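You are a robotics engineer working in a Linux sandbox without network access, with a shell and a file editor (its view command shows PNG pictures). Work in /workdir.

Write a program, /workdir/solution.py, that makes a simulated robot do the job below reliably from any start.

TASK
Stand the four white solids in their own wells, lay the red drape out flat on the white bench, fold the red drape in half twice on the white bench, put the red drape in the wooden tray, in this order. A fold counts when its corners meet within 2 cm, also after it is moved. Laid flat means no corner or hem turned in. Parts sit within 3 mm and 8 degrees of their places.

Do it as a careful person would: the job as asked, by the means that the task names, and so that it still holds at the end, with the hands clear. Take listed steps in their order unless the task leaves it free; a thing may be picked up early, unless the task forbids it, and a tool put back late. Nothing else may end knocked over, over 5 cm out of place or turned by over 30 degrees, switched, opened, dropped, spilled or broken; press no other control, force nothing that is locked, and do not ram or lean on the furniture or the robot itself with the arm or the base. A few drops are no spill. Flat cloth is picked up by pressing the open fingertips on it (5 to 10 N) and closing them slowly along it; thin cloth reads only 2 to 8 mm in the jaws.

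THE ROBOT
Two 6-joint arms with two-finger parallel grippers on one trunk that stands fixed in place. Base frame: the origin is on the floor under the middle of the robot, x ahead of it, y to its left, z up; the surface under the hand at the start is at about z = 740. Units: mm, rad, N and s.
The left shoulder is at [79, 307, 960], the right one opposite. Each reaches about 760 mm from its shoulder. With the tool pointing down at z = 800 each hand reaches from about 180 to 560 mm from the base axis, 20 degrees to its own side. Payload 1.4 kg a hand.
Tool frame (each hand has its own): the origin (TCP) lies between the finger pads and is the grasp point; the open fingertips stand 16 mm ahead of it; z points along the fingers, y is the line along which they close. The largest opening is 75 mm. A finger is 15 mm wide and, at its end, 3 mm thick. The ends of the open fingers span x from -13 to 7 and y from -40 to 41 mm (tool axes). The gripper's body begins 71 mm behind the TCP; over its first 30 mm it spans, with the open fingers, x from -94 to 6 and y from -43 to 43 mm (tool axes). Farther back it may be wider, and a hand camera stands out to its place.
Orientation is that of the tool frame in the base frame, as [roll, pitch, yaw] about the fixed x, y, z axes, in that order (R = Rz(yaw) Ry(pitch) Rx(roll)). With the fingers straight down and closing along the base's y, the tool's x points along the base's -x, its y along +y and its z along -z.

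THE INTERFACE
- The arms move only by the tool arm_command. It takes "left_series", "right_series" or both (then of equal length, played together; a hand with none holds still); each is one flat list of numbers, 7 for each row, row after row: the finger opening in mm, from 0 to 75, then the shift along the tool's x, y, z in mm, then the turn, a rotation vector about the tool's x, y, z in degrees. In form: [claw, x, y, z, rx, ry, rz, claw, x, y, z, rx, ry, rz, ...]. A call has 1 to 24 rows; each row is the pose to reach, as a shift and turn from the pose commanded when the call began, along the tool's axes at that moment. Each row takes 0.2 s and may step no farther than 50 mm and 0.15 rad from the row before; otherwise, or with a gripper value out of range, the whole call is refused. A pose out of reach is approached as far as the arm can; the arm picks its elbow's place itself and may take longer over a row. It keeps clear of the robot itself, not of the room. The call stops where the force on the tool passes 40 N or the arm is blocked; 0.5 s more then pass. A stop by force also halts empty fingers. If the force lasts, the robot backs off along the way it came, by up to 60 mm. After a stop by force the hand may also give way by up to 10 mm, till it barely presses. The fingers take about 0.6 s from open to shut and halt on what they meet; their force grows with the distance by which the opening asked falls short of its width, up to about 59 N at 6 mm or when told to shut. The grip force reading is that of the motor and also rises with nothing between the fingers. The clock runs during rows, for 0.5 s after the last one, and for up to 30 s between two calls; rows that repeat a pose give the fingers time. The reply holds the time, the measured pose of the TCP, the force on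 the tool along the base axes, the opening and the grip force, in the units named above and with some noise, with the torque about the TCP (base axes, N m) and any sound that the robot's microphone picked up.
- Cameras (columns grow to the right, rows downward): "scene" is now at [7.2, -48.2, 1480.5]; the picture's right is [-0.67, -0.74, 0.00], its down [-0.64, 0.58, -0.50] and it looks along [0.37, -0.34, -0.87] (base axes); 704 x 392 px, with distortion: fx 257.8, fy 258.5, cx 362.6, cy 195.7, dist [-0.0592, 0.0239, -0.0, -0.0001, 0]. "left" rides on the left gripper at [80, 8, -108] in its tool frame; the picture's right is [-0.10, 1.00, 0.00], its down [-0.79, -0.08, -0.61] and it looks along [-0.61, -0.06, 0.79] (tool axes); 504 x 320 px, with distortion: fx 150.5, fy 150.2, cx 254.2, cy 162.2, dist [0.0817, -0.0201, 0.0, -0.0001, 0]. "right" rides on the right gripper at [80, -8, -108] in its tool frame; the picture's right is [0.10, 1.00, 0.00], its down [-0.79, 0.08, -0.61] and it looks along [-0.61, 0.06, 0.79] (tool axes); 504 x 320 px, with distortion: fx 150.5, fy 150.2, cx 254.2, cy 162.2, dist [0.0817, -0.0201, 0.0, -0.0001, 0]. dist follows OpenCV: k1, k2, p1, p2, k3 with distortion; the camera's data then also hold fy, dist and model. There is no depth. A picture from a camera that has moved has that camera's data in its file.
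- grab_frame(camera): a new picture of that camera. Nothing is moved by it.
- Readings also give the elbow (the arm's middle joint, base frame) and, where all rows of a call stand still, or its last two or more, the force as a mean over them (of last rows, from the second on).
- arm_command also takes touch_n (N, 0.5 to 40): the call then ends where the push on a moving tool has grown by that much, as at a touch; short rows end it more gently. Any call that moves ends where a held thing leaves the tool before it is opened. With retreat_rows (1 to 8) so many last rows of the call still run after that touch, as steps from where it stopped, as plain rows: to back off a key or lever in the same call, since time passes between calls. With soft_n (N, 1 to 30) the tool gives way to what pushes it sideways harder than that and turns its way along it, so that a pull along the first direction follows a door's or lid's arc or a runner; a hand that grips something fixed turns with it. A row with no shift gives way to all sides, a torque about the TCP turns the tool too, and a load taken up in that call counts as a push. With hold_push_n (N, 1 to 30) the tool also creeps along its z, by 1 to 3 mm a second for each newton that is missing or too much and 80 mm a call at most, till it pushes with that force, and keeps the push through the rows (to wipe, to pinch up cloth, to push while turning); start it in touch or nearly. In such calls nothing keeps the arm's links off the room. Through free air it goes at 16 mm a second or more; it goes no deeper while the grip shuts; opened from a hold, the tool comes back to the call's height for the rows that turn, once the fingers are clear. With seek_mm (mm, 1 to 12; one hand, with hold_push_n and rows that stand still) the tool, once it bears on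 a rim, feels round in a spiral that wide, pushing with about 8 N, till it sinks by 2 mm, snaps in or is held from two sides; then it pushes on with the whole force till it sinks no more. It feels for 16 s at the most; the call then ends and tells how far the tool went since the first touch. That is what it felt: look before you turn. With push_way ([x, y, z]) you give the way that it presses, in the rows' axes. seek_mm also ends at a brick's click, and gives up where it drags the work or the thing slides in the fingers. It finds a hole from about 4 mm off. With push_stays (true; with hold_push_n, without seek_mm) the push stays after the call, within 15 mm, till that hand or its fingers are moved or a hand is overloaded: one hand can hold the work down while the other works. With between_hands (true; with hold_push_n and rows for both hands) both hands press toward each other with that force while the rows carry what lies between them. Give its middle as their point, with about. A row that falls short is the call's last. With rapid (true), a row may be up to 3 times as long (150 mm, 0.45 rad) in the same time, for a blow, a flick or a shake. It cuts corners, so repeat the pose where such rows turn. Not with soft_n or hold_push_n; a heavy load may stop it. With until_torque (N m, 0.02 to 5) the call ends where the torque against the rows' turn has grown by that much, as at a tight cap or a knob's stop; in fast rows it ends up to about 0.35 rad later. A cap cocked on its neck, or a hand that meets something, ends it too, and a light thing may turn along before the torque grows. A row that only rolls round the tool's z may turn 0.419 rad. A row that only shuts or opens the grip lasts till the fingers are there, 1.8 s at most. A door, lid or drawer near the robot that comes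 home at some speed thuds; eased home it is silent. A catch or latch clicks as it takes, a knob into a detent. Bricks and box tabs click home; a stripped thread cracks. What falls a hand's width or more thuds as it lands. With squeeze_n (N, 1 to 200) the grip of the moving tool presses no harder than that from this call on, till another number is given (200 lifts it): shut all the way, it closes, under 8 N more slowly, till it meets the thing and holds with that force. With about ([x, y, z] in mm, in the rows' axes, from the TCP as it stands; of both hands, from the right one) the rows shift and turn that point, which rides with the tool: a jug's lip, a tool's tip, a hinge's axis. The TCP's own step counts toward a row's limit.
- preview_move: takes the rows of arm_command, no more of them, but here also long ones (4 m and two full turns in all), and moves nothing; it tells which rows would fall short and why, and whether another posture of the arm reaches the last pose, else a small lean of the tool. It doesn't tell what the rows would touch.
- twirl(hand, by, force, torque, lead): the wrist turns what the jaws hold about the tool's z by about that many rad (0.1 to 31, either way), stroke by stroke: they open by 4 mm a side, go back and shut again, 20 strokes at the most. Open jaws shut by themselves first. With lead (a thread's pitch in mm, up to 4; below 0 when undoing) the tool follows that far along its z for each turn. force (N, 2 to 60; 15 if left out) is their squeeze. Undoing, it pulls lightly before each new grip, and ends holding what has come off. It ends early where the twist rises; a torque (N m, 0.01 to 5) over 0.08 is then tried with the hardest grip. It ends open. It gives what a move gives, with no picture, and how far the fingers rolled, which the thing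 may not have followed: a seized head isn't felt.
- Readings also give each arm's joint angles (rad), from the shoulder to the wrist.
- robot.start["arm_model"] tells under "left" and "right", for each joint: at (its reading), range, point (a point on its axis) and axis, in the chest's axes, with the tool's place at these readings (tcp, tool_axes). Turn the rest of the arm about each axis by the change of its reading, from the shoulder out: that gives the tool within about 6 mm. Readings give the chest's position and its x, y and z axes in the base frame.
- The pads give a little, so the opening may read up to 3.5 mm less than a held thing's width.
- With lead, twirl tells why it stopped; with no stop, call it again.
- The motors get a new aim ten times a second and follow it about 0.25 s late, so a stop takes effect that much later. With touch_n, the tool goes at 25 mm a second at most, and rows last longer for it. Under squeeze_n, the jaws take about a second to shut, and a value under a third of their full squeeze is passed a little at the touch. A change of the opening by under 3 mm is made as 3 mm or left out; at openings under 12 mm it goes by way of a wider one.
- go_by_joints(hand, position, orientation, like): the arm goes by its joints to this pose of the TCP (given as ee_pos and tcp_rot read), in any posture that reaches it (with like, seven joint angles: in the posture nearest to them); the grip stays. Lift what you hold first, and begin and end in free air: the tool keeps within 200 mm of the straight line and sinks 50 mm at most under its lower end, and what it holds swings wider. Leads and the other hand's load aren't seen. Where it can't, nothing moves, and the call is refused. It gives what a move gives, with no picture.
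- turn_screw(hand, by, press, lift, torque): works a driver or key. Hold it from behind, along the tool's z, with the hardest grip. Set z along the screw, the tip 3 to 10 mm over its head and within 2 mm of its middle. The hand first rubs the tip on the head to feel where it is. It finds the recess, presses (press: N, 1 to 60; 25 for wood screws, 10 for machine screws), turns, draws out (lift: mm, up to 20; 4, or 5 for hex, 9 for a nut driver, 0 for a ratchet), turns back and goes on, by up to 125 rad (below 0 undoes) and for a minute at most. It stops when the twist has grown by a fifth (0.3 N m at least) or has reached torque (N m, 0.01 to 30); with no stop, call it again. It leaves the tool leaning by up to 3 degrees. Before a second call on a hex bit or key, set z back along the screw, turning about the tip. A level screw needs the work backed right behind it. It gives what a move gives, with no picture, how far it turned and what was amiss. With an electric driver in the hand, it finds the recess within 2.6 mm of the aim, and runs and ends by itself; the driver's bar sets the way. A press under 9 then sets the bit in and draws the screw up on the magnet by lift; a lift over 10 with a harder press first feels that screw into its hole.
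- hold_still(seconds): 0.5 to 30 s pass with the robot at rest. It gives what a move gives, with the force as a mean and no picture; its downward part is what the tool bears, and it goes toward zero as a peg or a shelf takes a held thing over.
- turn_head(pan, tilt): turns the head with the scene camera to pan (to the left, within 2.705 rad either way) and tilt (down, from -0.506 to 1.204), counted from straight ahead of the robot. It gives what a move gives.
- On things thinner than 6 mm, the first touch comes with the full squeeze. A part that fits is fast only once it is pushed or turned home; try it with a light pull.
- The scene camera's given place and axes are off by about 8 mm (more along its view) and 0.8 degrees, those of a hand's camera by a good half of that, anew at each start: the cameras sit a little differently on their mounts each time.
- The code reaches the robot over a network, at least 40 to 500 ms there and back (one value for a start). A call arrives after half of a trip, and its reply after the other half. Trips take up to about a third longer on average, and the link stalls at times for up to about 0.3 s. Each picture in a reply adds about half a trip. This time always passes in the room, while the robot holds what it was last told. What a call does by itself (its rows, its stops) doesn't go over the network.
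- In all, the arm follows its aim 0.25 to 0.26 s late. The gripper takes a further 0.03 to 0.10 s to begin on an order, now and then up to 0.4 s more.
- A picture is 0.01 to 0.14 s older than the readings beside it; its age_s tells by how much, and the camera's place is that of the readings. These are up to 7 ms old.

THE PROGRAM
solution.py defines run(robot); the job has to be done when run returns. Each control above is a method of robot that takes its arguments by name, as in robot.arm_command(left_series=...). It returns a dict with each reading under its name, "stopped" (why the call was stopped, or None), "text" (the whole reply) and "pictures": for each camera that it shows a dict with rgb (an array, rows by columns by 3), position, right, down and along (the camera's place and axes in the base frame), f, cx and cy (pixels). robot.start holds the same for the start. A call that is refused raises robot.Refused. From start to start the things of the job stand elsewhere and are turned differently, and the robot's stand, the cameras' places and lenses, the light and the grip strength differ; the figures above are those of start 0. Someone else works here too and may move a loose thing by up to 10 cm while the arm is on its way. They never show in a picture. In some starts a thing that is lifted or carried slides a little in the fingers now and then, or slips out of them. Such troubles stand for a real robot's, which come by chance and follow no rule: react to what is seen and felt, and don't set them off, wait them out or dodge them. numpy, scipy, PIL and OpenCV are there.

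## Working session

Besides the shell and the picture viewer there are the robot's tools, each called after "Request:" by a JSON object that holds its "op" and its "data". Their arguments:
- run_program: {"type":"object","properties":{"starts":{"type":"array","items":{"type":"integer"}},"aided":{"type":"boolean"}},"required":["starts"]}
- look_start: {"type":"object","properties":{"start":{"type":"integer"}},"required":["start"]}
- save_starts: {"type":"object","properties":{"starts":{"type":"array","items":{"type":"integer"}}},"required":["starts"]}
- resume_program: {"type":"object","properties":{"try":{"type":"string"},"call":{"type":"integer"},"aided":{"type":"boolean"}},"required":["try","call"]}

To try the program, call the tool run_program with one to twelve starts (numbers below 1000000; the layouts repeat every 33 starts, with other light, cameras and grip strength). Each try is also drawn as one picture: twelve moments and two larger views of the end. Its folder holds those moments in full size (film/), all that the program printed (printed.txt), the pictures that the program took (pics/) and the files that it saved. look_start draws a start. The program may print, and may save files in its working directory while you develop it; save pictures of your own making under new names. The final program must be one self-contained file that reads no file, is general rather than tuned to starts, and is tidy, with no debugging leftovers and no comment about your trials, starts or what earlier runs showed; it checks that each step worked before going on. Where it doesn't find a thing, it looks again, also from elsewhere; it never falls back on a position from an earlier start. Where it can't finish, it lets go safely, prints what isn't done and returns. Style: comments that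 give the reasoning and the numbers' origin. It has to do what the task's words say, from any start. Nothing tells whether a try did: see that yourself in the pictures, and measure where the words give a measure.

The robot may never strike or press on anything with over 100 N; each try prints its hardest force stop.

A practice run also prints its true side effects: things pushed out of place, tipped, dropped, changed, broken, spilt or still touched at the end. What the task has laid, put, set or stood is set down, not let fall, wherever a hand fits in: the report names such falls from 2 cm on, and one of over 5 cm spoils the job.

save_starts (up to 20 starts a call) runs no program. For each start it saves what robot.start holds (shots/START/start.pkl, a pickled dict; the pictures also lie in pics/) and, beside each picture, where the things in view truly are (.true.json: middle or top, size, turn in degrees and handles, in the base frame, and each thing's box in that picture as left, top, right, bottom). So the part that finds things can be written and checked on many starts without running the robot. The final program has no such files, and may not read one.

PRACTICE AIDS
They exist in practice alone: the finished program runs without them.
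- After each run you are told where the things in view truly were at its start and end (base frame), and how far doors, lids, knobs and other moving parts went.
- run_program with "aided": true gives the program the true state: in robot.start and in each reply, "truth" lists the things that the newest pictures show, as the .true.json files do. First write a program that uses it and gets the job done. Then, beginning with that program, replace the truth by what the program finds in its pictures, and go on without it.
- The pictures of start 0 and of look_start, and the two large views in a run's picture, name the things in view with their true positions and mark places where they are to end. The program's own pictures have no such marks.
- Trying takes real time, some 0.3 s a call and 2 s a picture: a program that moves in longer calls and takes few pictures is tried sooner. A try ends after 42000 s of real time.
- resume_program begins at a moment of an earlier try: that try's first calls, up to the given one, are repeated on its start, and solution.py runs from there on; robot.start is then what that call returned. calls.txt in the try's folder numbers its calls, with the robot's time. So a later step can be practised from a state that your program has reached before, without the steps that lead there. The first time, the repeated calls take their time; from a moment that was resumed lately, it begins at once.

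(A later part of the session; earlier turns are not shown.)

```bash
cd /workdir; cat src/70_see_drape.py src/85_fold.py src/88_stow.py src/90_job.py
```

```text
# ---------------------------------------------------------- seeing the drape

CLOTH_Z = BENCH_Z + 1.5
OUTLINE_STEP = 2.0
ZOOM = 3  # outlines are traced in a picture enlarged so many times


def cloth_mask(view):
    """The drape in the enlarged picture, cut where its colour is half blended with the ground's."""
    # This mix of the colours is near zero for white, grey, wood and blue alike.
    redness = view.colour @ np.float32([1, -2, 1])
    core = cv2.morphologyEx(np.uint8(view.red & (redness > 0.05)), cv2.MORPH_OPEN, disc(1))
    share = redness / np.maximum(cv2.dilate(cv2.blur(redness, (3, 3)), disc(2)), 0.05)
    share = np.maximum(share * cv2.dilate(core, disc(2)), cv2.erode(core, disc(1)))
    return np.uint8(cv2.resize(share, None, fx=ZOOM, fy=ZOOM, interpolation=cv2.INTER_LINEAR) > 0.5)


def fit_line(points):
    """A point on the best line, its direction from the first point on, and the scatter about it."""
    middle = points.mean(0)
    _, spread, axes = np.linalg.svd(points - middle, full_matrices=False)
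    return middle, axes[0] * np.sign(axes[0] @ (points[-1] - points[0])), spread[1] / len(points) ** 0.5


def crossing(one, other):
    """Where two fitted lines meet."""
    return one[0] + one[1] * np.linalg.lstsq(np.array([one[1], -other[1]]).T, other[0] - one[0], rcond=None)[0][0]


class Tip:
    """A place where an outline juts out, with the two edges that lead away from it."""

    def __init__(self, outline, index):
        self.index = index
        runs = [outline.run(index, way * DRAPE) for way in (1, -1)]
        # The picture's blur rounds off the first few millimetres.
        lines = [fit_line(run[3:22]) for run in runs]
        _, self.hems, scatters = zip(*lines)
        self.angle = np.arccos(np.clip(np.dot(*self.hems), -1, 1))
        self.bluntness = norm(crossing(*lines) - runs[0][0])
        self.p = crossing(*lines) if self.bluntness < 7 else runs[0][0]
        self.scatter = max(scatters)
        self.lengths = [self.smooth_length(run) for run in runs]
        inside = self.p + np.mgrid[8:41:4, 8:41:4].reshape(2, -1).T @ np.array(self.hems)
        self.roughness = np.log(sample(outline.view.grey, outline.view.project(inside)) + 0.02).std()
        doubts = [(self.angle - np.pi / 2) / 0.2, self.bluntness / 10, self.scatter / 1.0, self.roughness / 0.1,
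                  60 / sum(self.lengths)]
        self.cornerness = 1 / (1 + np.square(doubts).sum() ** 2)

    @staticmethod
    def smooth_length(run):
        """How far an edge goes on without a kink."""
        ways = unit(run[10:] - run[3:-7])
        kinks = np.append((ways[7:] * ways[:-7]).sum(1) < np.cos(0.4), True)
        return (kinks.argmax() + 12) * OUTLINE_STEP


class Outline:
    """The drape's outline in a view, as points on the bench, anticlockwise."""

    def __init__(self, view):
        self.view = view
        contours = cv2.findContours(cloth_mask(view), cv2.RETR_EXTERNAL, cv2.CHAIN_APPROX_NONE)[0]
        contour = max(contours, key=cv2.contourArea, default=())
        if len(contour) < 60 * ZOOM:
            raise Failed("the drape is not to be seen")
        points = view.on_plane((contour[:, 0] + 0.5) / ZOOM - 0.5, CLOTH_Z)
        points = np.clip(np.mean([np.roll(points, k, 0) for k in range(-2, 3)], 0), -1200, 1200)
        area = cv2.contourArea(np.float32(points[:, :2]), oriented=True)
        points, self.area = points[::1 if area > 0 else -1], abs(area)
        way = np.cumsum(norm(points - np.roll(points, 1, 0)))
        stops = np.arange(0, way[-1], OUTLINE_STEP)
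        self.points = np.array([np.interp(stops, way, k, period=way[-1]) for k in points.T]).T

    def run(self, index, length):
        """The points from index on for so many mm, clockwise if that is below zero."""
        steps = np.sign(length) * np.arange(abs(length) / OUTLINE_STEP)
        return self.points[(index + steps.astype(int)) % len(self.points)]

    def tips(self):
        ahead, behind = (unit(np.roll(self.points, k, 0) - self.points) for k in (-9, 9))
        turn = np.arctan2(np.cross(ahead, behind)[:, 2], -(ahead * behind).sum(1))
        sharpest = turn >= np.max([np.roll(turn, k) for k in range(-9, 10)], 0)
        seen = sample(cv2.erode(self.view.open, disc(2)), self.view.project(self.points)) > 0
        return [Tip(self, i) for i in np.flatnonzero(sharpest & seen & (turn > 0.45))]

    def bare(self, frame):
        """The points that have the bench beside them, not a hand, and the outward normals there, in a frame."""
        out = np.cross(unit(np.roll(self.points, -4, 0) - np.roll(self.points, 4, 0)), UP)
        bare = sample(self.view.bench, self.view.project(self.points + 10 * out)) > 0
        return (self.points[bare] - frame.p) @ frame.R, out[bare] @ frame.R

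    def agreement(self, view, place):
        """How well another view agrees on the cloth round a place: its overlap over the union."""
        spots = at_height(place, CLOTH_Z) + np.mgrid[-90:91:6, -90:91:6, 0:1].reshape(3, -1).T
        (was_red, was_bare), (is_red, is_bare) = (sample(np.dstack([v.red & v.open, v.bench]), v.project(spots)).T
                                                  for v in (self.view, view))
        overlap = (was_red & is_red).sum() + 1
        return overlap / (overlap + (was_red & is_bare | was_bare & is_red).sum())

    def find_end(self, guess, width, sides=(1, -1)):
        """The frame in the middle of a straight end of the drape, x pointing away from the cloth.

        Hands may hide the corners, so it is fitted to the end's edge and to the side edges next to it.
        """
        frame = guess
        for reach in (75, 25, 10):
            (x, y, _), (ahead, aside, _) = (table.T for table in self.bare(frame))
            on_end = (ahead > 0.85) & (abs(x) < reach) & (abs(y) < width / 2 + reach)
            if on_end.sum() < width / 4 / OUTLINE_STEP:
                raise Failed("the end of the drape does not lie where it should")
            slope, shift = siegelslopes(x[on_end], y[on_end])
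            near = abs(x - shift - slope * y + 50) < 40
            offsets = [(y + slope * (x - shift - slope * y) - side * width / 2)[near & (side * aside > 0.85)]
                       for side in sides]
            offsets = [np.median(o[abs(o) < reach]) for o in offsets if (abs(o) < reach).sum() > 5]
            if not offsets:
                raise Failed("the sides of the drape are hidden")
            middle = np.mean(offsets)
            frame = frame.at(frame.place(np.array([shift + slope * middle, middle, 0])), frame.R @ rz(-np.arctan(slope)))
        return frame


class Quad:
    """Four corners fitted to an outline, anticlockwise from the far left one as seen along yaw."""

    def __init__(self, outline, yaw):
        self.outline = outline
        box = cv2.boxPoints(cv2.minAreaRect(np.float32(outline.points[:, :2])))
        ways = sorted(box - box.mean(0), key=lambda way: (heading(way) - yaw) % (2 * np.pi))
        # Each corner is the point that lies farthest out between the box's two sides there.
        ends = [(outline.points[:, :2] @ (unit(way - ways[i - 1]) + unit(way - ways[i - 3]))).argmax()
                for i, way in enumerate(ways)]
        runs = [outline.run(a, max(30, (b - a) % len(outline.points)) * OUTLINE_STEP)
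                for a, b in zip(ends, np.roll(ends, -1))]
        self.corners = np.array([crossing(fit_line(runs[i - 1][-60:-8]), fit_line(runs[i][8:60])) for i in range(4)])
        sides = np.roll(self.corners, -1, 0) - self.corners
        self.p, self.lengths, self.out = self.corners.mean(0), norm(sides), np.cross(unit(sides), UP)
        self.middles = self.corners + sides / 2
        self.blunt = cdist(self.corners, outline.points).min(1)
        self.waves = np.array([abs((run[8:-8] - corner) @ out).max()
                               for run, corner, out in zip(runs, self.corners, self.out)])
        print("   quad", self.p[:2], "len", self.lengths, "blunt", self.blunt, "waves", self.waves, "area %.3f" % (outline.area / DRAPE ** 2))  # dev
# --------------------------------------------------------- folding the drape

EDGE_BITE = 34.0  # from a straight edge to the inner finger
HALF = 184.0      # the length of a folded side: half the drape, less what the springy fold takes up
PUSHED_IN = 9.0   # how much of the cloth a pinch pushes in under the inner finger
STRIP = Prism("drape", 4, HALF, 0.1, length=DRAPE)


class Folding:
    """The third step: two folds."""

    def __init__(self, hands, site):
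        self.cell, self.hands, self.site = hands.cell, hands, site

    def quad(self):
        return Quad(Outline(self.cell.glance()), self.site.yaw)

    def strip_cost(self, strip):
        """How bad a place is for the once folded drape. Both hands have to get at one end of it."""
        cell = self.cell
        lacks = [ROOM - room_round(strip, [cell.holder]), ROOM / 2 - room_round(strip, [cell.board]),
                 FINGER_ROOM + 12 - room_round(strip, [cell.tray]), ROOM - cell.edge_gap(strip.place(strip.corners)).min()]
        return np.square([*np.maximum(lacks, 0) / 8, (strip.p[0] - 380) / 30, (abs(strip.p[1]) - 190) / 100,
                          strip.yaw / 0.1]).sum()

    def take_hem(self, quad):
        """Pinch both ends of the far hem, or else of the near one; gives how far in from its ends."""
        hands = self.hands
        for *ends, side in ((0, 3, 3), (1, 2, 1)):
            corners, inward = quad.corners[ends], -quad.out[side]
            along = unit(corners[::-1] - corners)
            grips = hands.pair(*(tip_pinches(p, (hem, inward), inward) for p, hem in zip(corners, along)))
            if grips:
                hands.take(grips, quad.outline)
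                print("   ways", [round(np.degrees(np.arccos(g.pinch.way @ inward))) for g in grips])  # dev
                return np.array([np.array([hem, inward]) @ (hands.landed[grip.arm] - PUSHED_IN * grip.pinch.way - p)
                                 for grip, p, hem in zip(grips, corners, along)])
        raise Failed("neither the far hem nor the near one is within reach")

    def first(self):
        """Hang the drape from one hem, lay its lower half toward the robot and its upper half back over that.

        This way the held hem is drawn out flat at the end, where it would curl back if merely turned over.
        """
        cell, hands = self.cell, self.hands
        quad = self.quad()
        strip = min((STRIP.at([x, self.site.p[1] + y, BENCH_Z], rz(np.radians(yaw))) for x, y, yaw in itertools.product(
            range(340, 451, 10), range(-100, 101, 10), range(-15, 16, 5))), key=self.strip_cost)
        insets = self.take_hem(quad)
        print("   strip", strip.p[:2], round(np.degrees(strip.yaw)), "%.1f" % self.strip_cost(strip), "insets", insets.round().tolist()); drape("got"); tips(cell)  # dev
        between = fingertips(cell.left.goal) - fingertips(cell.right.goal)
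        turn = rz(wrap(strip.yaw + np.pi / 2 - heading(between)))
        hands.carry(hands.abreast(self.site, norm(between), (0, 200)), rest=0)
        hands.carry(hands.abreast(strip, norm(between), (40, HANG + 30)), turn, step=20)
        span = hands.stretch(DRAPE + 10)
        hands.carry(hands.abreast(strip, span, (122, HANG + 20)), step=20, rest=6)
        # A little more than half is laid, so that the head sees past the hands.
        hands.carry(hands.abreast(strip, span, (77, HANG - 15), (-125, HANG - 230)), step=16)
        outline = Outline(cell.look())
        show(outline.view, [], "mid"); drape("mid")  # dev
        hem = outline.find_end(strip.at(strip.place(HALF / 2 * level(0))), DRAPE - 5)
        aside = (insets[1, 0] - insets[0, 0]) / 2

        def ways(*stations):
            # A few millimetres more than the span keep the held hem taut.
            return {arm: [hem.place(np.array([-depth - short, aside + side * (span / 2 + 3), z]))
                          for short, z in stations] for arm, depth, side in zip(cell.arms, insets[:, 1], (1, -1))}

        hands.carry(ways((150, 150), (45, 60), (16, 20)), hem.R @ strip.R.T, step=16)
        cell.settle(cell.arms)
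        hands.carry(ways((0, 14)), step=5)
        show(cell.look(), [], "end"); print("FOLD1 hem", hem.p[:2], "%.1f span %.1f" % (np.degrees(hem.yaw), span)); drape("end"); tips(cell)  # dev
        hands.release(hem.R[:, 0], COMB_OPENING, COMB @ hem.R.T + 4 * UP)
        quad = self.quad()
        show(quad.outline.view, [], "once"); drape("once"); gaps(1, hem.R); keep(cell, site=(self.site.p, self.site.R))  # dev
        if abs(quad.lengths - [HALF, DRAPE, HALF, DRAPE]).max() > 30:
            raise Failed("the corners of the first fold do not meet")

    def plan_turn_over(self, arms, pinches):
        """Grips for the leading and the following hand, and the turn by which the first makes room.

        With its body 55 degrees ahead of its fingertips, the leading hand also holds its edge the way it is to lie.
        """
        inward, best = pinches[0].way, (-np.inf,)
        leads, follows = (self.hands.grips(arm, [pinch]) for arm, pinch in zip(arms, pinches))
        for lead, lean, twist in itertools.product(leads[:1], (0, -0.35, 0.35), (0, -0.17, 0.17)):
            turn = rz(twist) @ turn_matrix(lean * inward) @ turn_matrix(np.radians(55) * np.cross(UP, inward))
            joints = give_way({lead.arm: (lead.pinch.inner + 22 * UP, turn @ lead.R)}, np.zeros(3))[1]
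            for grip in follows:
                gap = min(arms_gap(**joints, **{grip.arm.hand: grip.arm.joints(*grip.pose(z))}) for z in (0, 45, LIFT))
                merit = min(gap, 20) / 20 + grip.merit - abs(lean) / 2 - 3 * abs(twist)
                best = max(best, (merit, gap, lead, turn, grip), key=first)
        if len(best) == 1 or best[1] < 0:
            raise Failed("the hands cannot both reach the end of the folded drape")
        print("   plan %.2f gap %.0f" % best[:2], np.degrees(turn_vector(best[3])).round(), np.degrees([best[2].lean, best[4].lean]))  # dev
        return best[2:]

    def second(self):
        """Take the end that both hands reach, draw the rest after it, and turn it over onto the other end."""
        cell, hands, quad = self.cell, self.hands, self.quad()
        # Each end by its free corner and the one on the first fold; the hand on the side to which they go leads.
        side = 1 if quad.p[1] > 0 else -1
        (held, lower), arms = (quad.corners[[3, 2]], quad.corners[[0, 1]])[::side], cell.arms[::side]
        along, inward = unit(held[1] - held[0]), -quad.out[1 + side]
        pinches = [Pinch(p + EDGE_BITE * inward, inward) for p in (held[0] + 34 * along, held[1] - 40 * along)]
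        lead, turn, follow = self.plan_turn_over(arms, pinches)
        hands.take([lead], quad.outline)
        hands.carry({lead.arm: [lead.pinch.inner + 22 * UP]}, turn, step=16)
        cell.travel(follow.arm, *follow.pose(LIFT), claw=SPAN, rest=0)
        hands.pinch([follow])
        insets = {arm: np.array([along, inward]) @ (hands.landed[arm] - held[0]) - [0, PUSHED_IN] for arm in arms}
        print("   insets2", [v.round().tolist() for v in insets.values()]); drape("got2"); tips(cell)  # dev
        # The farther out the other end lies, the more it has to come; lifting alone draws it by 55 mm.
        draw = np.clip(abs(quad.p[1]) - 20, 150, 230)
        hands.carry({arm: [hands.landed[arm] - out * inward + z * UP for out, z in ((15, 60), (draw - 55, 110))]
                     for arm in arms}, step=16)
        outline, width = Outline(cell.look()), norm(lower[1] - lower[0])
        show(outline.view, [], "drawn"); drape("drawn")  # dev
        end = outline.find_end(STRIP.at(at_height(lower.mean(0) - draw * inward, BENCH_Z), rz(heading(inward))),
                               width, [-side])

        def ways(*stations):
            return {arm: [end.place(np.array([-depth - short, side * (inset - width / 2), z])) for short, z in stations]
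                    for arm, (inset, depth) in insets.items()}

        hands.carry(ways((190, 145), (110, 135), (42, 60), (16, 24)), rz(end.yaw - heading(inward)), step=16)
        cell.settle(arms)
        hands.carry(ways((0, 20)), step=5)
        print("FOLD2 corner", end.place(np.array([0, -side * width / 2, 0]))[:2], "%.1f" % np.degrees(wrap(end.yaw - heading(inward)))); drape("end2"); tips(cell)  # dev
        # Barely opened and drawn off forward, the fingers comb the edge flat.
        hands.release(UP + 0.3 * inward, COMB_OPENING, COMB @ end.R.T + 8 * UP)
        quad = self.quad()
        show(quad.outline.view, [], "twice"); drape("twice"); gaps(2, end.R * [1, side, 1]); keep(cell, site=(self.site.p, self.site.R))  # dev
        if abs(quad.lengths - 200).max() > 30:
            raise Failed("the corners of the second fold do not meet")
        return -end.R[:, 0]
# --------------------------------------------------------- stowing the drape

OVER_RIM = 65.0  # held so high, the drooping ends of the packet's edge clear the tray's 28 mm rim


class Stowing:
    """The last step: the packet is drawn over the tray's rim by a folded edge; hung up, it would collapse."""

    def __init__(self, hands, spine):
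        self.cell, self.hands, self.spine = hands.cell, hands, spine

    def way(self, grip, tray):
        """The best way for a grip into the tray: its cost, the fingertips' points and the turn."""
        ways, start, out = [], grip.pinch.inner, -grip.pinch.way
        for axis in (level(tray.yaw + k * np.pi / 2) for k in range(4)):
            end, turn = at_height(tray.p + 72 * axis, BENCH_Z), wrap(heading(axis) - heading(out))
            # The packet trails the hand, so the way bends early and ends along the tray's axis.
            bend = end - 0.55 * norm(end - start) * axis
            points = [(1 - t) ** 2 * start + 2 * t * (1 - t) * bend + t ** 2 * end for t in np.linspace(0, 1, 13)]
            strain = max(0.15 - grip.arm.leeway(points[i] + 30 * UP, rz(turn * i / 12) @ tool_turn(grip.yaw, lean))
                         for i, lean in ((9, 0.0), (12, 0.0)))
            ways.append((abs(turn) + norm(bend - start) / 100 - 0.0045 * norm(end - start) + 10 * max(0, strain),
                         points, turn))
        return min(ways, key=first)

    def run(self):
        cell, hands = self.cell, self.hands
        for _ in range(4):
            view = cell.glance()
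            quad = Quad(Outline(view), heading(self.spine))
            beyond = abs((quad.corners - cell.tray.p) @ cell.tray.R)[:, :2].max()
            show(view, [cell.tray], "stow"); drape("stow"); gaps(3, rz(heading(-self.spine))); print("   beyond %.0f" % beyond); keep(cell)  # dev
            if beyond < 132:
                return
            grips = [grip for side in range(4) for arm in cell.arms for grip in hands.grips(
                arm, [Pinch(quad.middles[side] - EDGE_BITE * quad.out[side], -quad.out[side], 0.3 * (side == 3))])[:1]]

            def best(tray):
                return min(((self.way(grip, tray)[0] - grip.merit, grip) for grip in grips), key=first)

            def suits(tray):
                return sample(view.open, view.project(tray.place(0.9 * tray.corners))).all() and best(tray)[0] < 0.8

            goal = grips and nearest_place(cell, cell.tray, 330, suits)
            if not goal:
                raise Failed("no hand can draw the drape into the tray")
            if goal is not cell.tray and beyond > 200:
                cell.shift(cell.tray, goal)
            cost, grip = best(cell.tray)
            hands.take([grip], quad.outline)
            cell.refind(cell.tray, cell.look())
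            _, points, turn = self.way(grip, cell.tray)
            print("   stow %.2f" % cost, grip.arm.hand, "turn %.0f" % np.degrees(turn), "by spine %.1f" % (-grip.pinch.way @ self.spine))  # dev
            heights = [min(OVER_RIM, 18 + norm(p - points[-1])) for p in points]
            hands.carry({grip.arm: [p + z * UP for p, z in zip(points, heights)]}, rz(turn), step=14)
            cell.settle([grip.arm])
            hands.release(-rz(turn) @ grip.pinch.way, 42)
            self.spine = rz(turn) @ self.spine
        raise Failed("the drape would not lie within the tray")
# -------------------------------------------------------------------- the job

class Job:
    """The steps in their order, each begun again when it goes wrong."""

    def __init__(self, robot):
        self.cell = Cell(robot)
        self.hands = Hands(self.cell)
        self.spreading = Spreading(self.hands)
        self.done = 0

    def persist(self, step):
        """Run a step, and again as long as it fails before it has disturbed the drape."""
        for _ in range(3):
            try:
                return step()
            except Moved as trouble:
                print(f"Looking again: {trouble}.")
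                self.hands.give_up(self.spreading.site)
        raise Failed("the drape could not be gripped")

    def drape(self):
        for _ in range(2):
            self.done = 1
            self.spreading.run()
            try:
                self.done, folding = 2, Folding(self.hands, self.spreading.site)
                self.persist(folding.first)
                stowing = Stowing(self.hands, self.persist(folding.second))
                self.done = 3
                self.persist(stowing.run)
                self.done = 4
                return
            except Failed as trouble:
                print(f"Laying the drape out again: {trouble}.")
                self.hands.give_up(self.spreading.site)
        raise Failed("the drape did not come out right in any attempt")

    def tidy(self):
        """Slide the tray and the holder back to where they stood."""
        cell = self.cell
        for thing in (cell.tray, cell.holder):
            if thing.name in cell.homes:
                cell.glance()
                if norm(thing.p - cell.homes[thing.name].p) > 30:
                    cell.shift(thing, cell.homes[thing.name])

    def run(self):
        self.cell.survey()
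        Seating(self.cell).run()
        print("SEATED call", SPY[0].calls, "real %.0f" % (time.time() - T0)); keep(self.cell)  # dev
        self.drape()
        self.tidy()
```

```bash
cd /workdir; cat src/00_head.py src/20_motion.py src/x_dev.py src/x_run.py src/x_full.py; cat tools/b.sh
```

```text
"""Seat four solids in their wells, then spread, fold and stow a drape."""
import copy
import itertools
import re

import cv2
import numpy as np
from scipy.optimize import least_squares
from scipy.spatial.distance import cdist
from scipy.spatial.transform import Rotation
from scipy.stats import siegelslopes

BENCH_Z = 740.0
UP = np.array([0.0, 0.0, 1.0])


class Failed(Exception):
    """A step could not be done; the text says why."""


class Stopped(Failed):
    """A move ended before its last row."""


class Moved(Failed):
    """A thing is not where it was seen, or was not gripped; nothing is spoilt yet."""


def rx(a):
    c, s = np.cos(a), np.sin(a)
    return np.array([[1, 0, 0], [0, c, -s], [0, s, c]])


def ry(a):
    c, s = np.cos(a), np.sin(a)
    return np.array([[c, 0, s], [0, 1, 0], [-s, 0, c]])


def rz(a):
    c, s = np.cos(a), np.sin(a)
    return np.array([[c, -s, 0], [s, c, 0], [0, 0, 1]])


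def turn_matrix(vector):
    return cv2.Rodrigues(np.asarray(vector, float))[0]


def turn_vector(matrix):
    return cv2.Rodrigues(np.asarray(matrix, float))[0].ravel()


def norm(v):
    return np.linalg.norm(v, axis=-1)


def unit(v):
    v = np.asarray(v, float)
    return v / np.maximum(norm(v), 1e-9)[..., None]


def heading(v):
    return np.arctan2(v[1], v[0])


def level(angle):
    """The level unit vector with that heading."""
    return np.array([np.cos(angle), np.sin(angle), 0.0])


def wrap(angle, period=2 * np.pi):
    return (angle + period / 2) % period - period / 2


def at_height(p, z):
    return np.array([p[0], p[1], z], float)


def first(items):
    return items[0]
# -------------------------------------------------------------------- motion

# The joints are springs (N m per rad) with dry friction: each comes to rest
# short of its aim by DEAD_BAND, half the width of its hysteresis loop.
STIFFNESS = np.array([80.0, 80.0, 80.0, 10.0, 10.0, 10.0])
DEAD_BAND = np.radians([0.3, 1.45, 1.0, 0.8, 0.65, 0.55])
# Behind the motor, each link trails by the play of its gear.
GEAR_PLAY = np.radians([0.14, 0.08, 0.04, 0.04, 0.07, 0.08])
JITTER = np.radians(0.15)  # the scatter of where a joint comes to rest
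ROW_MM, ROW_RAD, CALL_ROWS = 48.0, 0.145, 24  # just inside arm_command's limits
ARMS_APART = 25.0  # each arm may trail its command by some 10 mm
DETOURS = sorted(itertools.product(range(0, 121, 20), range(-60, 121, 20)), key=lambda d: np.hypot(*d))
LIFT = 95.0  # how far a hand comes straight down and goes straight up
CLEAR_Z = BENCH_Z + 115  # a hand above this passes over everything on the bench


def spread_over(knots, count, way=None):
    """So many even steps through knots that lie so far along a way; the first knot is left out."""
    way = np.arange(len(knots)) if way is None else way
    return np.array([np.interp(np.linspace(0, way[-1], count + 1)[1:], way, k) for k in np.transpose(knots)]).T


class Arm:
    """One arm: what it was told, what it reads, and how its readings err."""

    def __init__(self, hand, reading):
        self.hand, self.shoulder = hand, SHOULDER[hand]
        self.ahead = inverse(hand, self.shoulder + [300, 0, -100], tool_turn(0))
        self.set_error(np.zeros(12))
        self.wall = level(0), 1000.0  # the way to the wall behind the bench and its distance, once they are known
        self.update(reading)
        self.told, self.claw = self.read, OPEN  # the pose that the next rows count from
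        self.forget_aim()

    def forget_aim(self):
        self.drag = np.zeros(6)  # the way that each joint last moved, -1 to 1
        self.aim = self.q        # the true joint angles that are aimed at
        self.push = np.zeros(3)  # the force that the tool is asked to exert
        self.trim = np.zeros(6)  # what settling has added to the command

    def set_error(self, error):
        """Six joint offsets, then a shift and a turn of the whole arm.

        The shift is counted at a tool ahead of the shoulder, where it is least.
        """
        self.error, self.offset, self.turn = error, error[:6], turn_matrix(error[9:])
        read, true = (forward(self.hand, self.ahead + d)[0] for d in (0, self.offset))
        self.shift = read + error[6:9] - self.turn @ true

    def tool(self, q):
        """The true pose of the tool at true joint angles."""
        p, R = forward(self.hand, q)
        return self.turn @ p + self.shift, self.turn @ R

    def joints(self, p, R):
        return inverse(self.hand, (p - self.shift) @ self.turn, self.turn.T @ R)

    def update(self, reading):
        turn = Rotation.from_euler("xyz", reading[self.hand + "_tcp_rot"]).as_matrix()
        self.read = (np.array(reading[self.hand + "_ee_pos"], float), turn)
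        self.width = float(reading[self.hand + "_width"])
        self.force = np.array(reading[self.hand + "_contact_force"], float)

    @property
    def q(self):
        return inverse(self.hand, *self.read) + self.offset - GEAR_PLAY * self.drag

    @property
    def pose(self):
        return self.tool(self.q)

    @property
    def goal(self):
        return self.tool(self.aim)

    def leeways(self, p, R):
        """About the radians left to the joint stops, to singular elbow, wrist and shoulder, to robot, wall and bench."""
        q = self.joints(p, R)
        short = norm(self.tool(q)[0] - p) if q[2] <= ELBOW_STRAIGHT else 0.0
        centres, radii = p + OPEN_HAND[:, :3] @ R.T, OPEN_HAND[:, 3]
        # Within 0.35 rad of a straight elbow, its friction alone reads as 40 N and stops the arm.
        return np.append(np.minimum(q - self.offset - Q_LOW, Q_HIGH + self.offset - q),
                         [0.5 * (q[2] - ELBOW_STRAIGHT - 0.35) - short / 100, 1.25 - abs(q[4] - np.pi / 2),
                          (norm((p - R @ HAND - self.shoulder)[:2]) - 45) / 300,
                          (body_gap(self.hand, q - self.offset) - 10) / 150,
                          (self.wall[1] - centres @ self.wall[0] - radii).min() / 200,
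                          (centres[:, 2] - radii - BENCH_Z)[BEHIND_FINGERS].min() / 70])

    def leeway(self, p, R):
        return self.leeways(p, R).min()

    def line(self, p, R=None, step=30.0, rows=1, start=None):
        """Joint rows that take the tool along a straight line."""
        p0, R0 = start or self.goal
        turn = turn_vector(R0.T @ (R0 if R is None else R))
        n = int(np.ceil(max(rows, norm(p - p0) / step, norm(turn) * 280 / step)))
        return [self.joints(p0 + t * (p - p0), R0 @ turn_matrix(t * turn))
                for t in np.arange(1, n + 1) / n]

    def swing(self, p, R, floor=CLEAR_Z, step=40.0):
        """Joint rows to a pose: by the joints, but over floor and round the robot itself."""
        def cleared(q):
            place, turn = self.tool(q)
            lowest = (place[2] + OPEN_HAND[:, :3] @ turn[2] - OPEN_HAND[:, 3]).min()
            place = place + max(0.0, floor - lowest) * UP
            out = level(heading(place - self.shoulder))
            for rise, away in DETOURS:
                if self.leeway(place + rise * UP + away * out, turn) > enough:
                    return self.joints(place + rise * UP + away * out, turn)
            return q

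        enough = min(0.08, self.leeway(p, R), self.leeway(*self.goal)) - 0.01
        end = self.joints(p, R)
        knots = np.array([self.aim, *map(cleared, np.linspace(self.aim, end, 25)), end])
        poses = [self.tool(q) for q in knots]
        way = np.cumsum([0] + [max(norm(b[0] - a[0]), 300 * norm(turn_vector(a[1].T @ b[1])), 1e-3)
                               for a, b in zip(poses, poses[1:])])
        self.trim = np.zeros(6)
        return spread_over(knots, int(np.ceil(way[-1] / step)), way)

    def order(self, q, push):
        """The pose to command so that the joints come to q and the tool exerts push."""
        self.drag = np.clip(self.drag + (q - self.aim) / 0.002, -1, 1)
        self.aim, self.push = q, push
        points, _, p, _ = chain(self.hand, q)
        band = DEAD_BAND.copy()
        # The shoulder's friction grows with its load, so with the wrist's reach.
        band[1] *= 0.55 + 0.45 * norm((points[3] - points[1])[:2]) / 380
        spring = jacobian(self.hand, q)[:3].T @ push / 1000 / STIFFNESS
        told = q - self.offset + self.drag * (band + GEAR_PLAY) + spring + self.trim
        told[2] = max(told[2], ELBOW_STRAIGHT + 0.1)
        return forward(self.hand, np.clip(told, Q_LOW + 0.04, Q_HIGH - 0.04))

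    def make_up(self):
        """Add to the command what each joint still lacks, where that is more than its jitter."""
        lack = self.aim - self.q
        matters = abs(lack) > JITTER + GEAR_PLAY
        # A joint that has gone too far must cross its dead band again, and then tends to jump.
        back = matters & (lack * self.drag < 0)
        self.trim += matters * lack - back * np.sign(lack) * 2 * JITTER
        self.drag = np.where(matters, np.sign(lack), self.drag)


def in_short_rows(tracks):
    """The same tracks, with rows put in wherever a step is longer than arm_command takes."""
    rows = {arm: [arm.told] for arm in tracks}
    for poses in zip(*tracks.values()):
        steps = [(p - old[-1][0], turn_vector(old[-1][1].T @ R), claw)
                 for (p, R, claw), old in zip(poses, rows.values())]
        parts = int(max(max(norm(shift) / ROW_MM, norm(turn) / ROW_RAD) for shift, turn, _ in steps)) + 1
        for (shift, turn, claw), old in zip(steps, rows.values()):
            p, R = old[-1][:2]
            old += [(p + t * shift, R @ turn_matrix(t * turn), claw) for t in np.arange(1, parts + 1) / parts]
    return {arm: old[1:] for arm, old in rows.items()}


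class Rig:
    """The robot with its two arms."""

    def __init__(self, robot):
        self.robot = robot
        self.left, self.right = self.arms = [Arm(hand, robot.start) for hand in SIDE]
        self.reply = robot.start

    def note(self, reply):
        self.reply = reply
        for arm in self.arms:
            arm.update(reply)

    def wait(self, seconds):
        self.note(self.robot.hold_still(seconds=seconds))

    def play(self, paths, claw=None, push=(0, 0, 0), rest=2):
        """Run joint rows ({arm: rows}) while the opening and the push ramp to new values.

        The wrists need two rows of rest to catch up.
        """
        n = max(len(path) for path in paths.values())
        tracks = {arm: [] for arm in paths}
        for arm, path in paths.items():
            claw0, push0 = arm.claw, arm.push
            claw1 = claw0 if claw is None else claw[arm] if isinstance(claw, dict) else claw
            for t, q in zip(np.arange(1, n + 1) / n, spread_over([arm.aim, *path], n)):
                pose = arm.order(q, push0 + t * (np.asarray(push) - push0))
                tracks[arm].append((*pose, claw0 + t * (claw1 - claw0)))
            tracks[arm] += tracks[arm][-1:] * rest
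        self.follow(tracks)

    def follow(self, tracks):
        """Command poses ({arm: [(place, turn, opening)]}), call after call.

        A joint that sticks in its dead band can stop a call as blocked, and a change in a pinched
        fold as a lost load. These are worth going on after, as is a joint that grazes its end.
        """
        stops = 0
        while any(tracks.values()):
            tracks = in_short_rows(tracks)
            done = min(CALL_ROWS, *map(len, tracks.values()))
            series = {}
            for arm, track in tracks.items():
                p0, R0 = arm.told
                series[arm.hand + "_series"] = [
                    float(x) for p, R, claw in track[:done]
                    for x in (np.clip(claw, 0, OPEN), *(R0.T @ (p - p0)), *np.degrees(turn_vector(R0.T @ R)))]
            self.note(self.robot.arm_command(**series))
            short = re.search(".*out of reach.*", self.reply["text"])
            trouble = self.reply["stopped"] or (short and short[0])
            if trouble:
                print("  !", trouble[:150], [a.width for a in tracks])  # dev
                row = re.search(r"row (\d+)", trouble)
                done, stops = min(done, int(row[1])) if row else done, stops + 1 + ("outside" in trouble)
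            for arm, track in tracks.items():
                arm.told, arm.claw = track[done - 1][:2], track[done - 1][2]
                if trouble:
                    self.resync(arm)
            if trouble and (stops > 3 or not re.search("blocked|left the|at its end", trouble)):
                for arm in tracks:
                    arm.forget_aim()
                raise Stopped(trouble)
            tracks = {arm: track[done - bool(trouble and not short):] for arm, track in tracks.items()}

    def resync(self, arm):
        """Make the commanded pose known again by commanding the present one in the base frame."""
        p, R = arm.told = arm.read
        try:
            self.note(self.robot.go_by_joints(
                hand=arm.hand, position=p.tolist(),
                orientation=Rotation.from_matrix(R).as_euler("xyz").tolist(),
                like=list(self.reply[arm.hand + "_joint angles"])))
        except self.robot.Refused as refusal:
            print("The commanded pose is taken from the reading:", refusal)

    def move(self, arm, p, R=None, step=30.0, **options):
        self.play({arm: arm.line(p, R, step)}, **options)

    def stay(self, arms, rows, **options):
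        """Rows in which only the opening or the push changes."""
        self.play({arm: [arm.aim] * rows for arm in arms}, **options)

    def settle(self, arms, within=2.5, tries=3):
        """Correct the command till the tools read within so many mm of their goals."""
        for _ in range(tries):
            off = [arm for arm in arms if norm(arm.pose[0] - arm.goal[0]) > within]
            if not off:
                return
            for arm in off:
                arm.make_up()
            self.stay(off, 2, rest=0)

    def travel(self, arm, p, R, floor=CLEAR_Z, **options):
        self.travel_all({arm: (p, R)}, floor, **options)

    def travel_all(self, poses, floor=CLEAR_Z, **options):
        """Swing arms to poses ({arm: pose}), bowing outward or one after the other if that keeps them apart."""
        def gaps(rows):
            return np.array([arms_gap(*(dict(zip(rows, row)).get(arm, arm.aim) for arm in self.arms))
                             for row in zip(*rows.values())])

        paths = {arm: [arm.aim, *arm.swing(*pose, floor)] for arm, pose in poses.items()}
        n, choices = max(map(len, paths.values())) - 1, []
        bow = np.outer(np.minimum(1, 2 * np.sin(np.linspace(0, np.pi, n + 1)[1:])), [-1, 0, 0, 0, 0, 0])
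        enough = min(ARMS_APART, *gaps({arm: (path[0], path[-1]) for arm, path in paths.items()})) - 2
        for aside, late in itertools.product((0.0, 0.15, 0.3, 0.5, 0.7), (None, *paths)[:2 * len(paths) - 1]):
            rows = {arm: spread_over(path, n) + aside * bow for arm, path in paths.items()}
            if aside and min(arm.leeway(*arm.tool(q)) for arm in rows for q in rows[arm]) < 0:
                continue
            if late:
                rows = {arm: np.pad(rows[arm], [(n, 0) if arm is late else (0, n), (0, 0)], "edge") for arm in rows}
            choices.append((gaps(rows).min(), rows))
            if choices[-1][0] > enough:
                break
        self.play(max(choices, key=first)[1], **options)

    def let_go(self, arms, claw):
        """Ease the push, open and rise from where the hands truly are."""
        poses = {arm: arm.pose for arm in arms}
        for arm in arms:
            arm.trim = np.zeros(6)
        self.play({arm: arm.line(*pose) for arm, pose in poses.items()}, rest=1)
        self.stay(arms, 3, claw=claw, rest=1)
        self.play({arm: arm.line(p + np.clip(CLEAR_Z + 45 - p[2], 0, LIFT) * UP, step=12)
                   for arm, (p, _) in poses.items()})

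    def back_off(self, arms):
        """After a stop: take the hands a little up and to their own sides, as far as they go."""
        for arm in arms:
            arm.forget_aim()
            try:
                self.move(arm, arm.goal[0] + [0, -30 * SIDE[arm.hand], 40], step=8)
            except Stopped as trouble:
                print(f"The {arm.hand} hand is held up: {trouble}")

    def park(self, arms, tries=4):
        """Swing arms, folded short, to their own sides, out of the scene camera's way."""
        poses = {}
        for arm in arms:
            yaw = -SIDE[arm.hand] * np.radians(118)
            place = arm.shoulder + 210 * level(yaw) + 20 * UP
            if norm(arm.goal[0] - place) > 30:
                poses[arm] = place, tool_turn(yaw)
        try:
            if poses:
                self.travel_all(poses)
        except Stopped:
            if tries == 1:
                raise
            self.back_off(poses)
            self.park(arms, tries - 1)
import os, pickle, time, traceback
np.set_printoptions(precision=1, suppress=True, linewidth=170)
T0, LIMIT = time.time(), 3300
_log = open("log.txt", "w")
_texts = open("texts.txt", "w")
def print(*a):
    _log.write(" ".join(map(str, a)).replace(".0,", ",").replace(".0]", "]") + "\n"); _log.flush()
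TRUTH, SPY = {}, []
START = int(os.getcwd().split("start")[-1].split("_")[0]) if "start" in os.getcwd() else -1
def show(view, things, tag, points=(), scale=2):
    im = cv2.resize(np.clip(view.colour[..., ::-1] * 215, 0, 255).astype(np.uint8), None, fx=scale, fy=scale, interpolation=cv2.INTER_CUBIC)
    sets = [t.place(t.edges(view.p)[0]) for t in things if t] + [np.reshape(p, (-1, 3)) for p in points]
    for P, col in zip(sets, itertools.cycle([(0, 255, 0), (255, 0, 0), (0, 255, 255), (255, 0, 255), (255, 255, 0)])):
        for u in view.project(P):
            if abs(u).max() < 5000: cv2.circle(im, tuple(int(round(16 * ((x + .5) * scale - .5))) for x in u), 16 if len(P) > 8 else 40, col, -1, cv2.LINE_AA, 4)
    name = "dbg_%03d_%s" % (SPY[0].calls, tag); cv2.imwrite(name + ".jpg", im)
    v = copy.copy(view); v.evidence = {}; v.colour = v.colour.astype(np.float16); v.grey = None
    pickle.dump(dict(view={k: x for k, x in v.__dict__.items() if k != "camera"}, things=[(t.name, t.p, t.R) for t in things if t], points=points, truth=dict(TRUTH)), open(name + ".pkl", "wb"))
def miss(solid):
    t = next((t for n, t in TRUTH.items() if n.endswith(solid.name) and "centre" in t), None)
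    return t and "vs truth %s tilt %.0f/%d" % (solid.p - t["centre"], np.degrees(np.arccos(min(1, solid.R[2, 2]))), t["tilt"])
class Spy:
    """Counts calls and keeps the truth."""
    def __init__(self, robot):
        self._r = robot; self.start = robot.start; self.Refused = robot.Refused; self.calls = 0; self.truth = TRUTH; SPY.append(self); self._see(robot.start)
    def _see(self, r):
        self.truth.update({t["name"]: t for t in r.get("truth") or []})
    def __getattr__(self, name):
        f = getattr(self._r, name)
        def call(**kw):
            if time.time() - T0 > LIMIT: raise TimeoutError("dev limit")
            self.calls += 1; r = f(**kw); self._see(r)
            _texts.write("%d %s %r\n" % (self.calls, name, {k: v for k, v in r.items() if k in ("text", "stopped")})); _texts.flush()
            return r
        return call
def run(robot):
    try: main(Spy(robot))
    except Exception: print(traceback.format_exc())
    print("real %.0f" % (time.time() - T0))
def drape(tag=""):
    d = TRUTH.get("red drape")
    if d: print("DRAPE", tag, d["own_corners"], "open", d["lies_open"], "top", d["top_z"], "call", SPY[0].calls, "real %.0f" % (time.time() - T0))
def keep(cell, **more):
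    g = cell.first_glance, cell.robot, cell.reply; cell.first_glance = cell.robot = cell.reply = None
    def plain(o):
        if isinstance(o, (Arm, Camera, Prism)): return {k: v for k, v in o.__dict__.items() if k != "arm"}
    pickle.dump(dict(arms=[plain(a) for a in cell.arms], cams=[plain(c) for c in cell.cameras.values()], things={k: plain(getattr(cell, k)) for k in ("holder", "tray", "board", "bench")},
                     solids={k: (s.p, s.R) for k, s in cell.solids.items()}, seated=cell.seated, homes={k: (s.p, s.R) for k, s in cell.homes.items()}, more=more), open("keep_%03d.pkl" % SPY[0].calls, "wb"))
    cell.first_glance, cell.robot, cell.reply = g
def restore(robot, run, call):
    d = pickle.load(open("/workdir/runs/%s/keep_%03d.pkl" % (run, call), "rb")); robot.calls = call
    robot.start = dict(pickle.load(open("/workdir/shots/0/start.pkl", "rb")), **{k: v for k, v in robot.start.items() if k != "pictures"})
    c = Cell(robot)
    for o, s in zip(c.arms + list(c.cameras.values()), d["arms"] + d["cams"]): o.__dict__.update(s)
    for k, s in d["things"].items(): o = copy.copy(HOLDER); o.__dict__.update(s); setattr(c, k, o)
    shapes = {s.name: s for s in SOLIDS + [HOLDER, TRAY]}
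    c.solids = {k: shapes[k].at(*v) for k, v in d["solids"].items()}; c.homes = {k: shapes[k].at(*v) for k, v in d["homes"].items()}; c.seated = d["seated"]
    return c, d["more"]
def own(): return np.array(TRUTH["red drape"]["own_corners"], float) * [1, 1, 0] + BENCH_Z * UP
def variant():
    v = open("/tmp/variants").read().split("\n"); open("/tmp/variants", "w").write("\n".join(v[1:])); print("VARIANT", v[0]); return eval("dict(%s)" % v[0])
def tips(cell): print("     tips", *[fingertips(a.pose) for a in cell.arms if a.claw == 0], [a.width for a in cell.arms if a.claw == 0])
def is_corner(p): return "red drape" in TRUTH and "".join(str(i) for i, d in enumerate(norm(own() - p)) if d < 25)
def gaps(n, R):
    """Where the corners lie from the lowest one, in axes R (x toward the free hems)."""
    if "red drape" not in TRUTH: return
    o = np.array(TRUTH["red drape"]["own_corners"], float) @ R
    if n == 1:
        o = o[np.argsort(-o[:, 1])]; pairs = [p[np.argsort(p[:, 2])] for p in (o[:2], o[2:])]
        print("GAPS1", *[(p[1] - p[0]).round() for p in pairs], "worst %.0f" % max(norm(p[1] - p[0]) for p in pairs))
    else:
        o = o[np.argsort(o[:, 2])]; print("GAPS%d" % n, *(o[1:] - o[0]).round(), "worst %.0f xy %.0f" % (cdist(o, o).max(), cdist(o[:, :2], o[:, :2]).max()))


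def main(robot):
    v = variant()
    c, more = restore(robot, v["run"], v["call"]); h = Hands(c); s = Spreading(h); s.site = site = SHEET.at(*more["site"])
    def rel(): return ((np.array(TRUTH["red drape"]["own_corners"]) - site.p) @ site.R).round()
    for z, comb in v["tests"]:
        o = Outline(c.glance()); grips, turn = s.choose(o); s.take(grips, o)
        span = norm(fingertips(c.left.pose) - fingertips(c.right.pose))
        h.carry({arm: [fingertips(arm.goal) + 120 * UP] for arm in c.arms}, rest=0)
        h.carry(h.abreast(site, span, (-100, HANG + 45)), rz(turn), step=35)
        span = h.stretch(560)
        h.carry(h.abreast(site, span, (max(-230, NEAREST_X - site.p[0]), HANG + 22)), rest=6)
        top = sorted(np.argsort(-rel()[:, 2])[:2], key=lambda i: -rel()[i, 1]); low = [i for i in range(4) if i not in top]
        h.carry(h.abreast(site, min(span, DRAPE), (-160, HANG - 20), (185 - 0.6 * z, z)), step=28)
        show(c.look(), [], "laid"); a = rel(); t = [((fingertips(arm.pose) - site.p) @ site.R).round() for arm in c.arms]
        show(c.look(c.left), [], "hand")
        s.last_held = [fingertips(arm.goal) for arm in c.arms]
        h.release(site.R[:, 0], v.get("op", 24), np.array([[x, 0, zz] for x, zz in comb]) @ site.R.T)
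        o = Outline(c.glance()); show(o.view, [], "spread"); keep(c, site=(site.p, site.R)); b = rel()
        print("REL", z, comb, "tips", *t, "held", *a[top], "->", *b[top], "low", *b[low], "drag %.0f" % (b - a)[low, 0].mean(), TRUTH["red drape"]["lies_open"], is_flat(Quad(o, site.yaw)), robot.calls)


def main(robot):
    job = Job(robot)
    try: job.run()
    finally: print("DONE", job.done, "calls", robot.calls)
#!/bin/bash
# b.sh [extra files]: concatenates src/NN_*.py and the extras into solution.py
cd /workdir; python3 - "$@" <<'P'
import sys,glob
fs=sorted(glob.glob('src/[0-9]*.py'))+['src/'+a for a in sys.argv[1:]]
s='\n\n\n'.join(open(f).read().strip('\n') for f in fs)+'\n'
if len(sys.argv)==1: s=''.join(l for l in s.splitlines(True) if not l.rstrip().endswith('# dev'))
compile(s,'solution.py','exec');open('solution.py','w').write(s);print(len(s.splitlines()),'lines')
P
date
```

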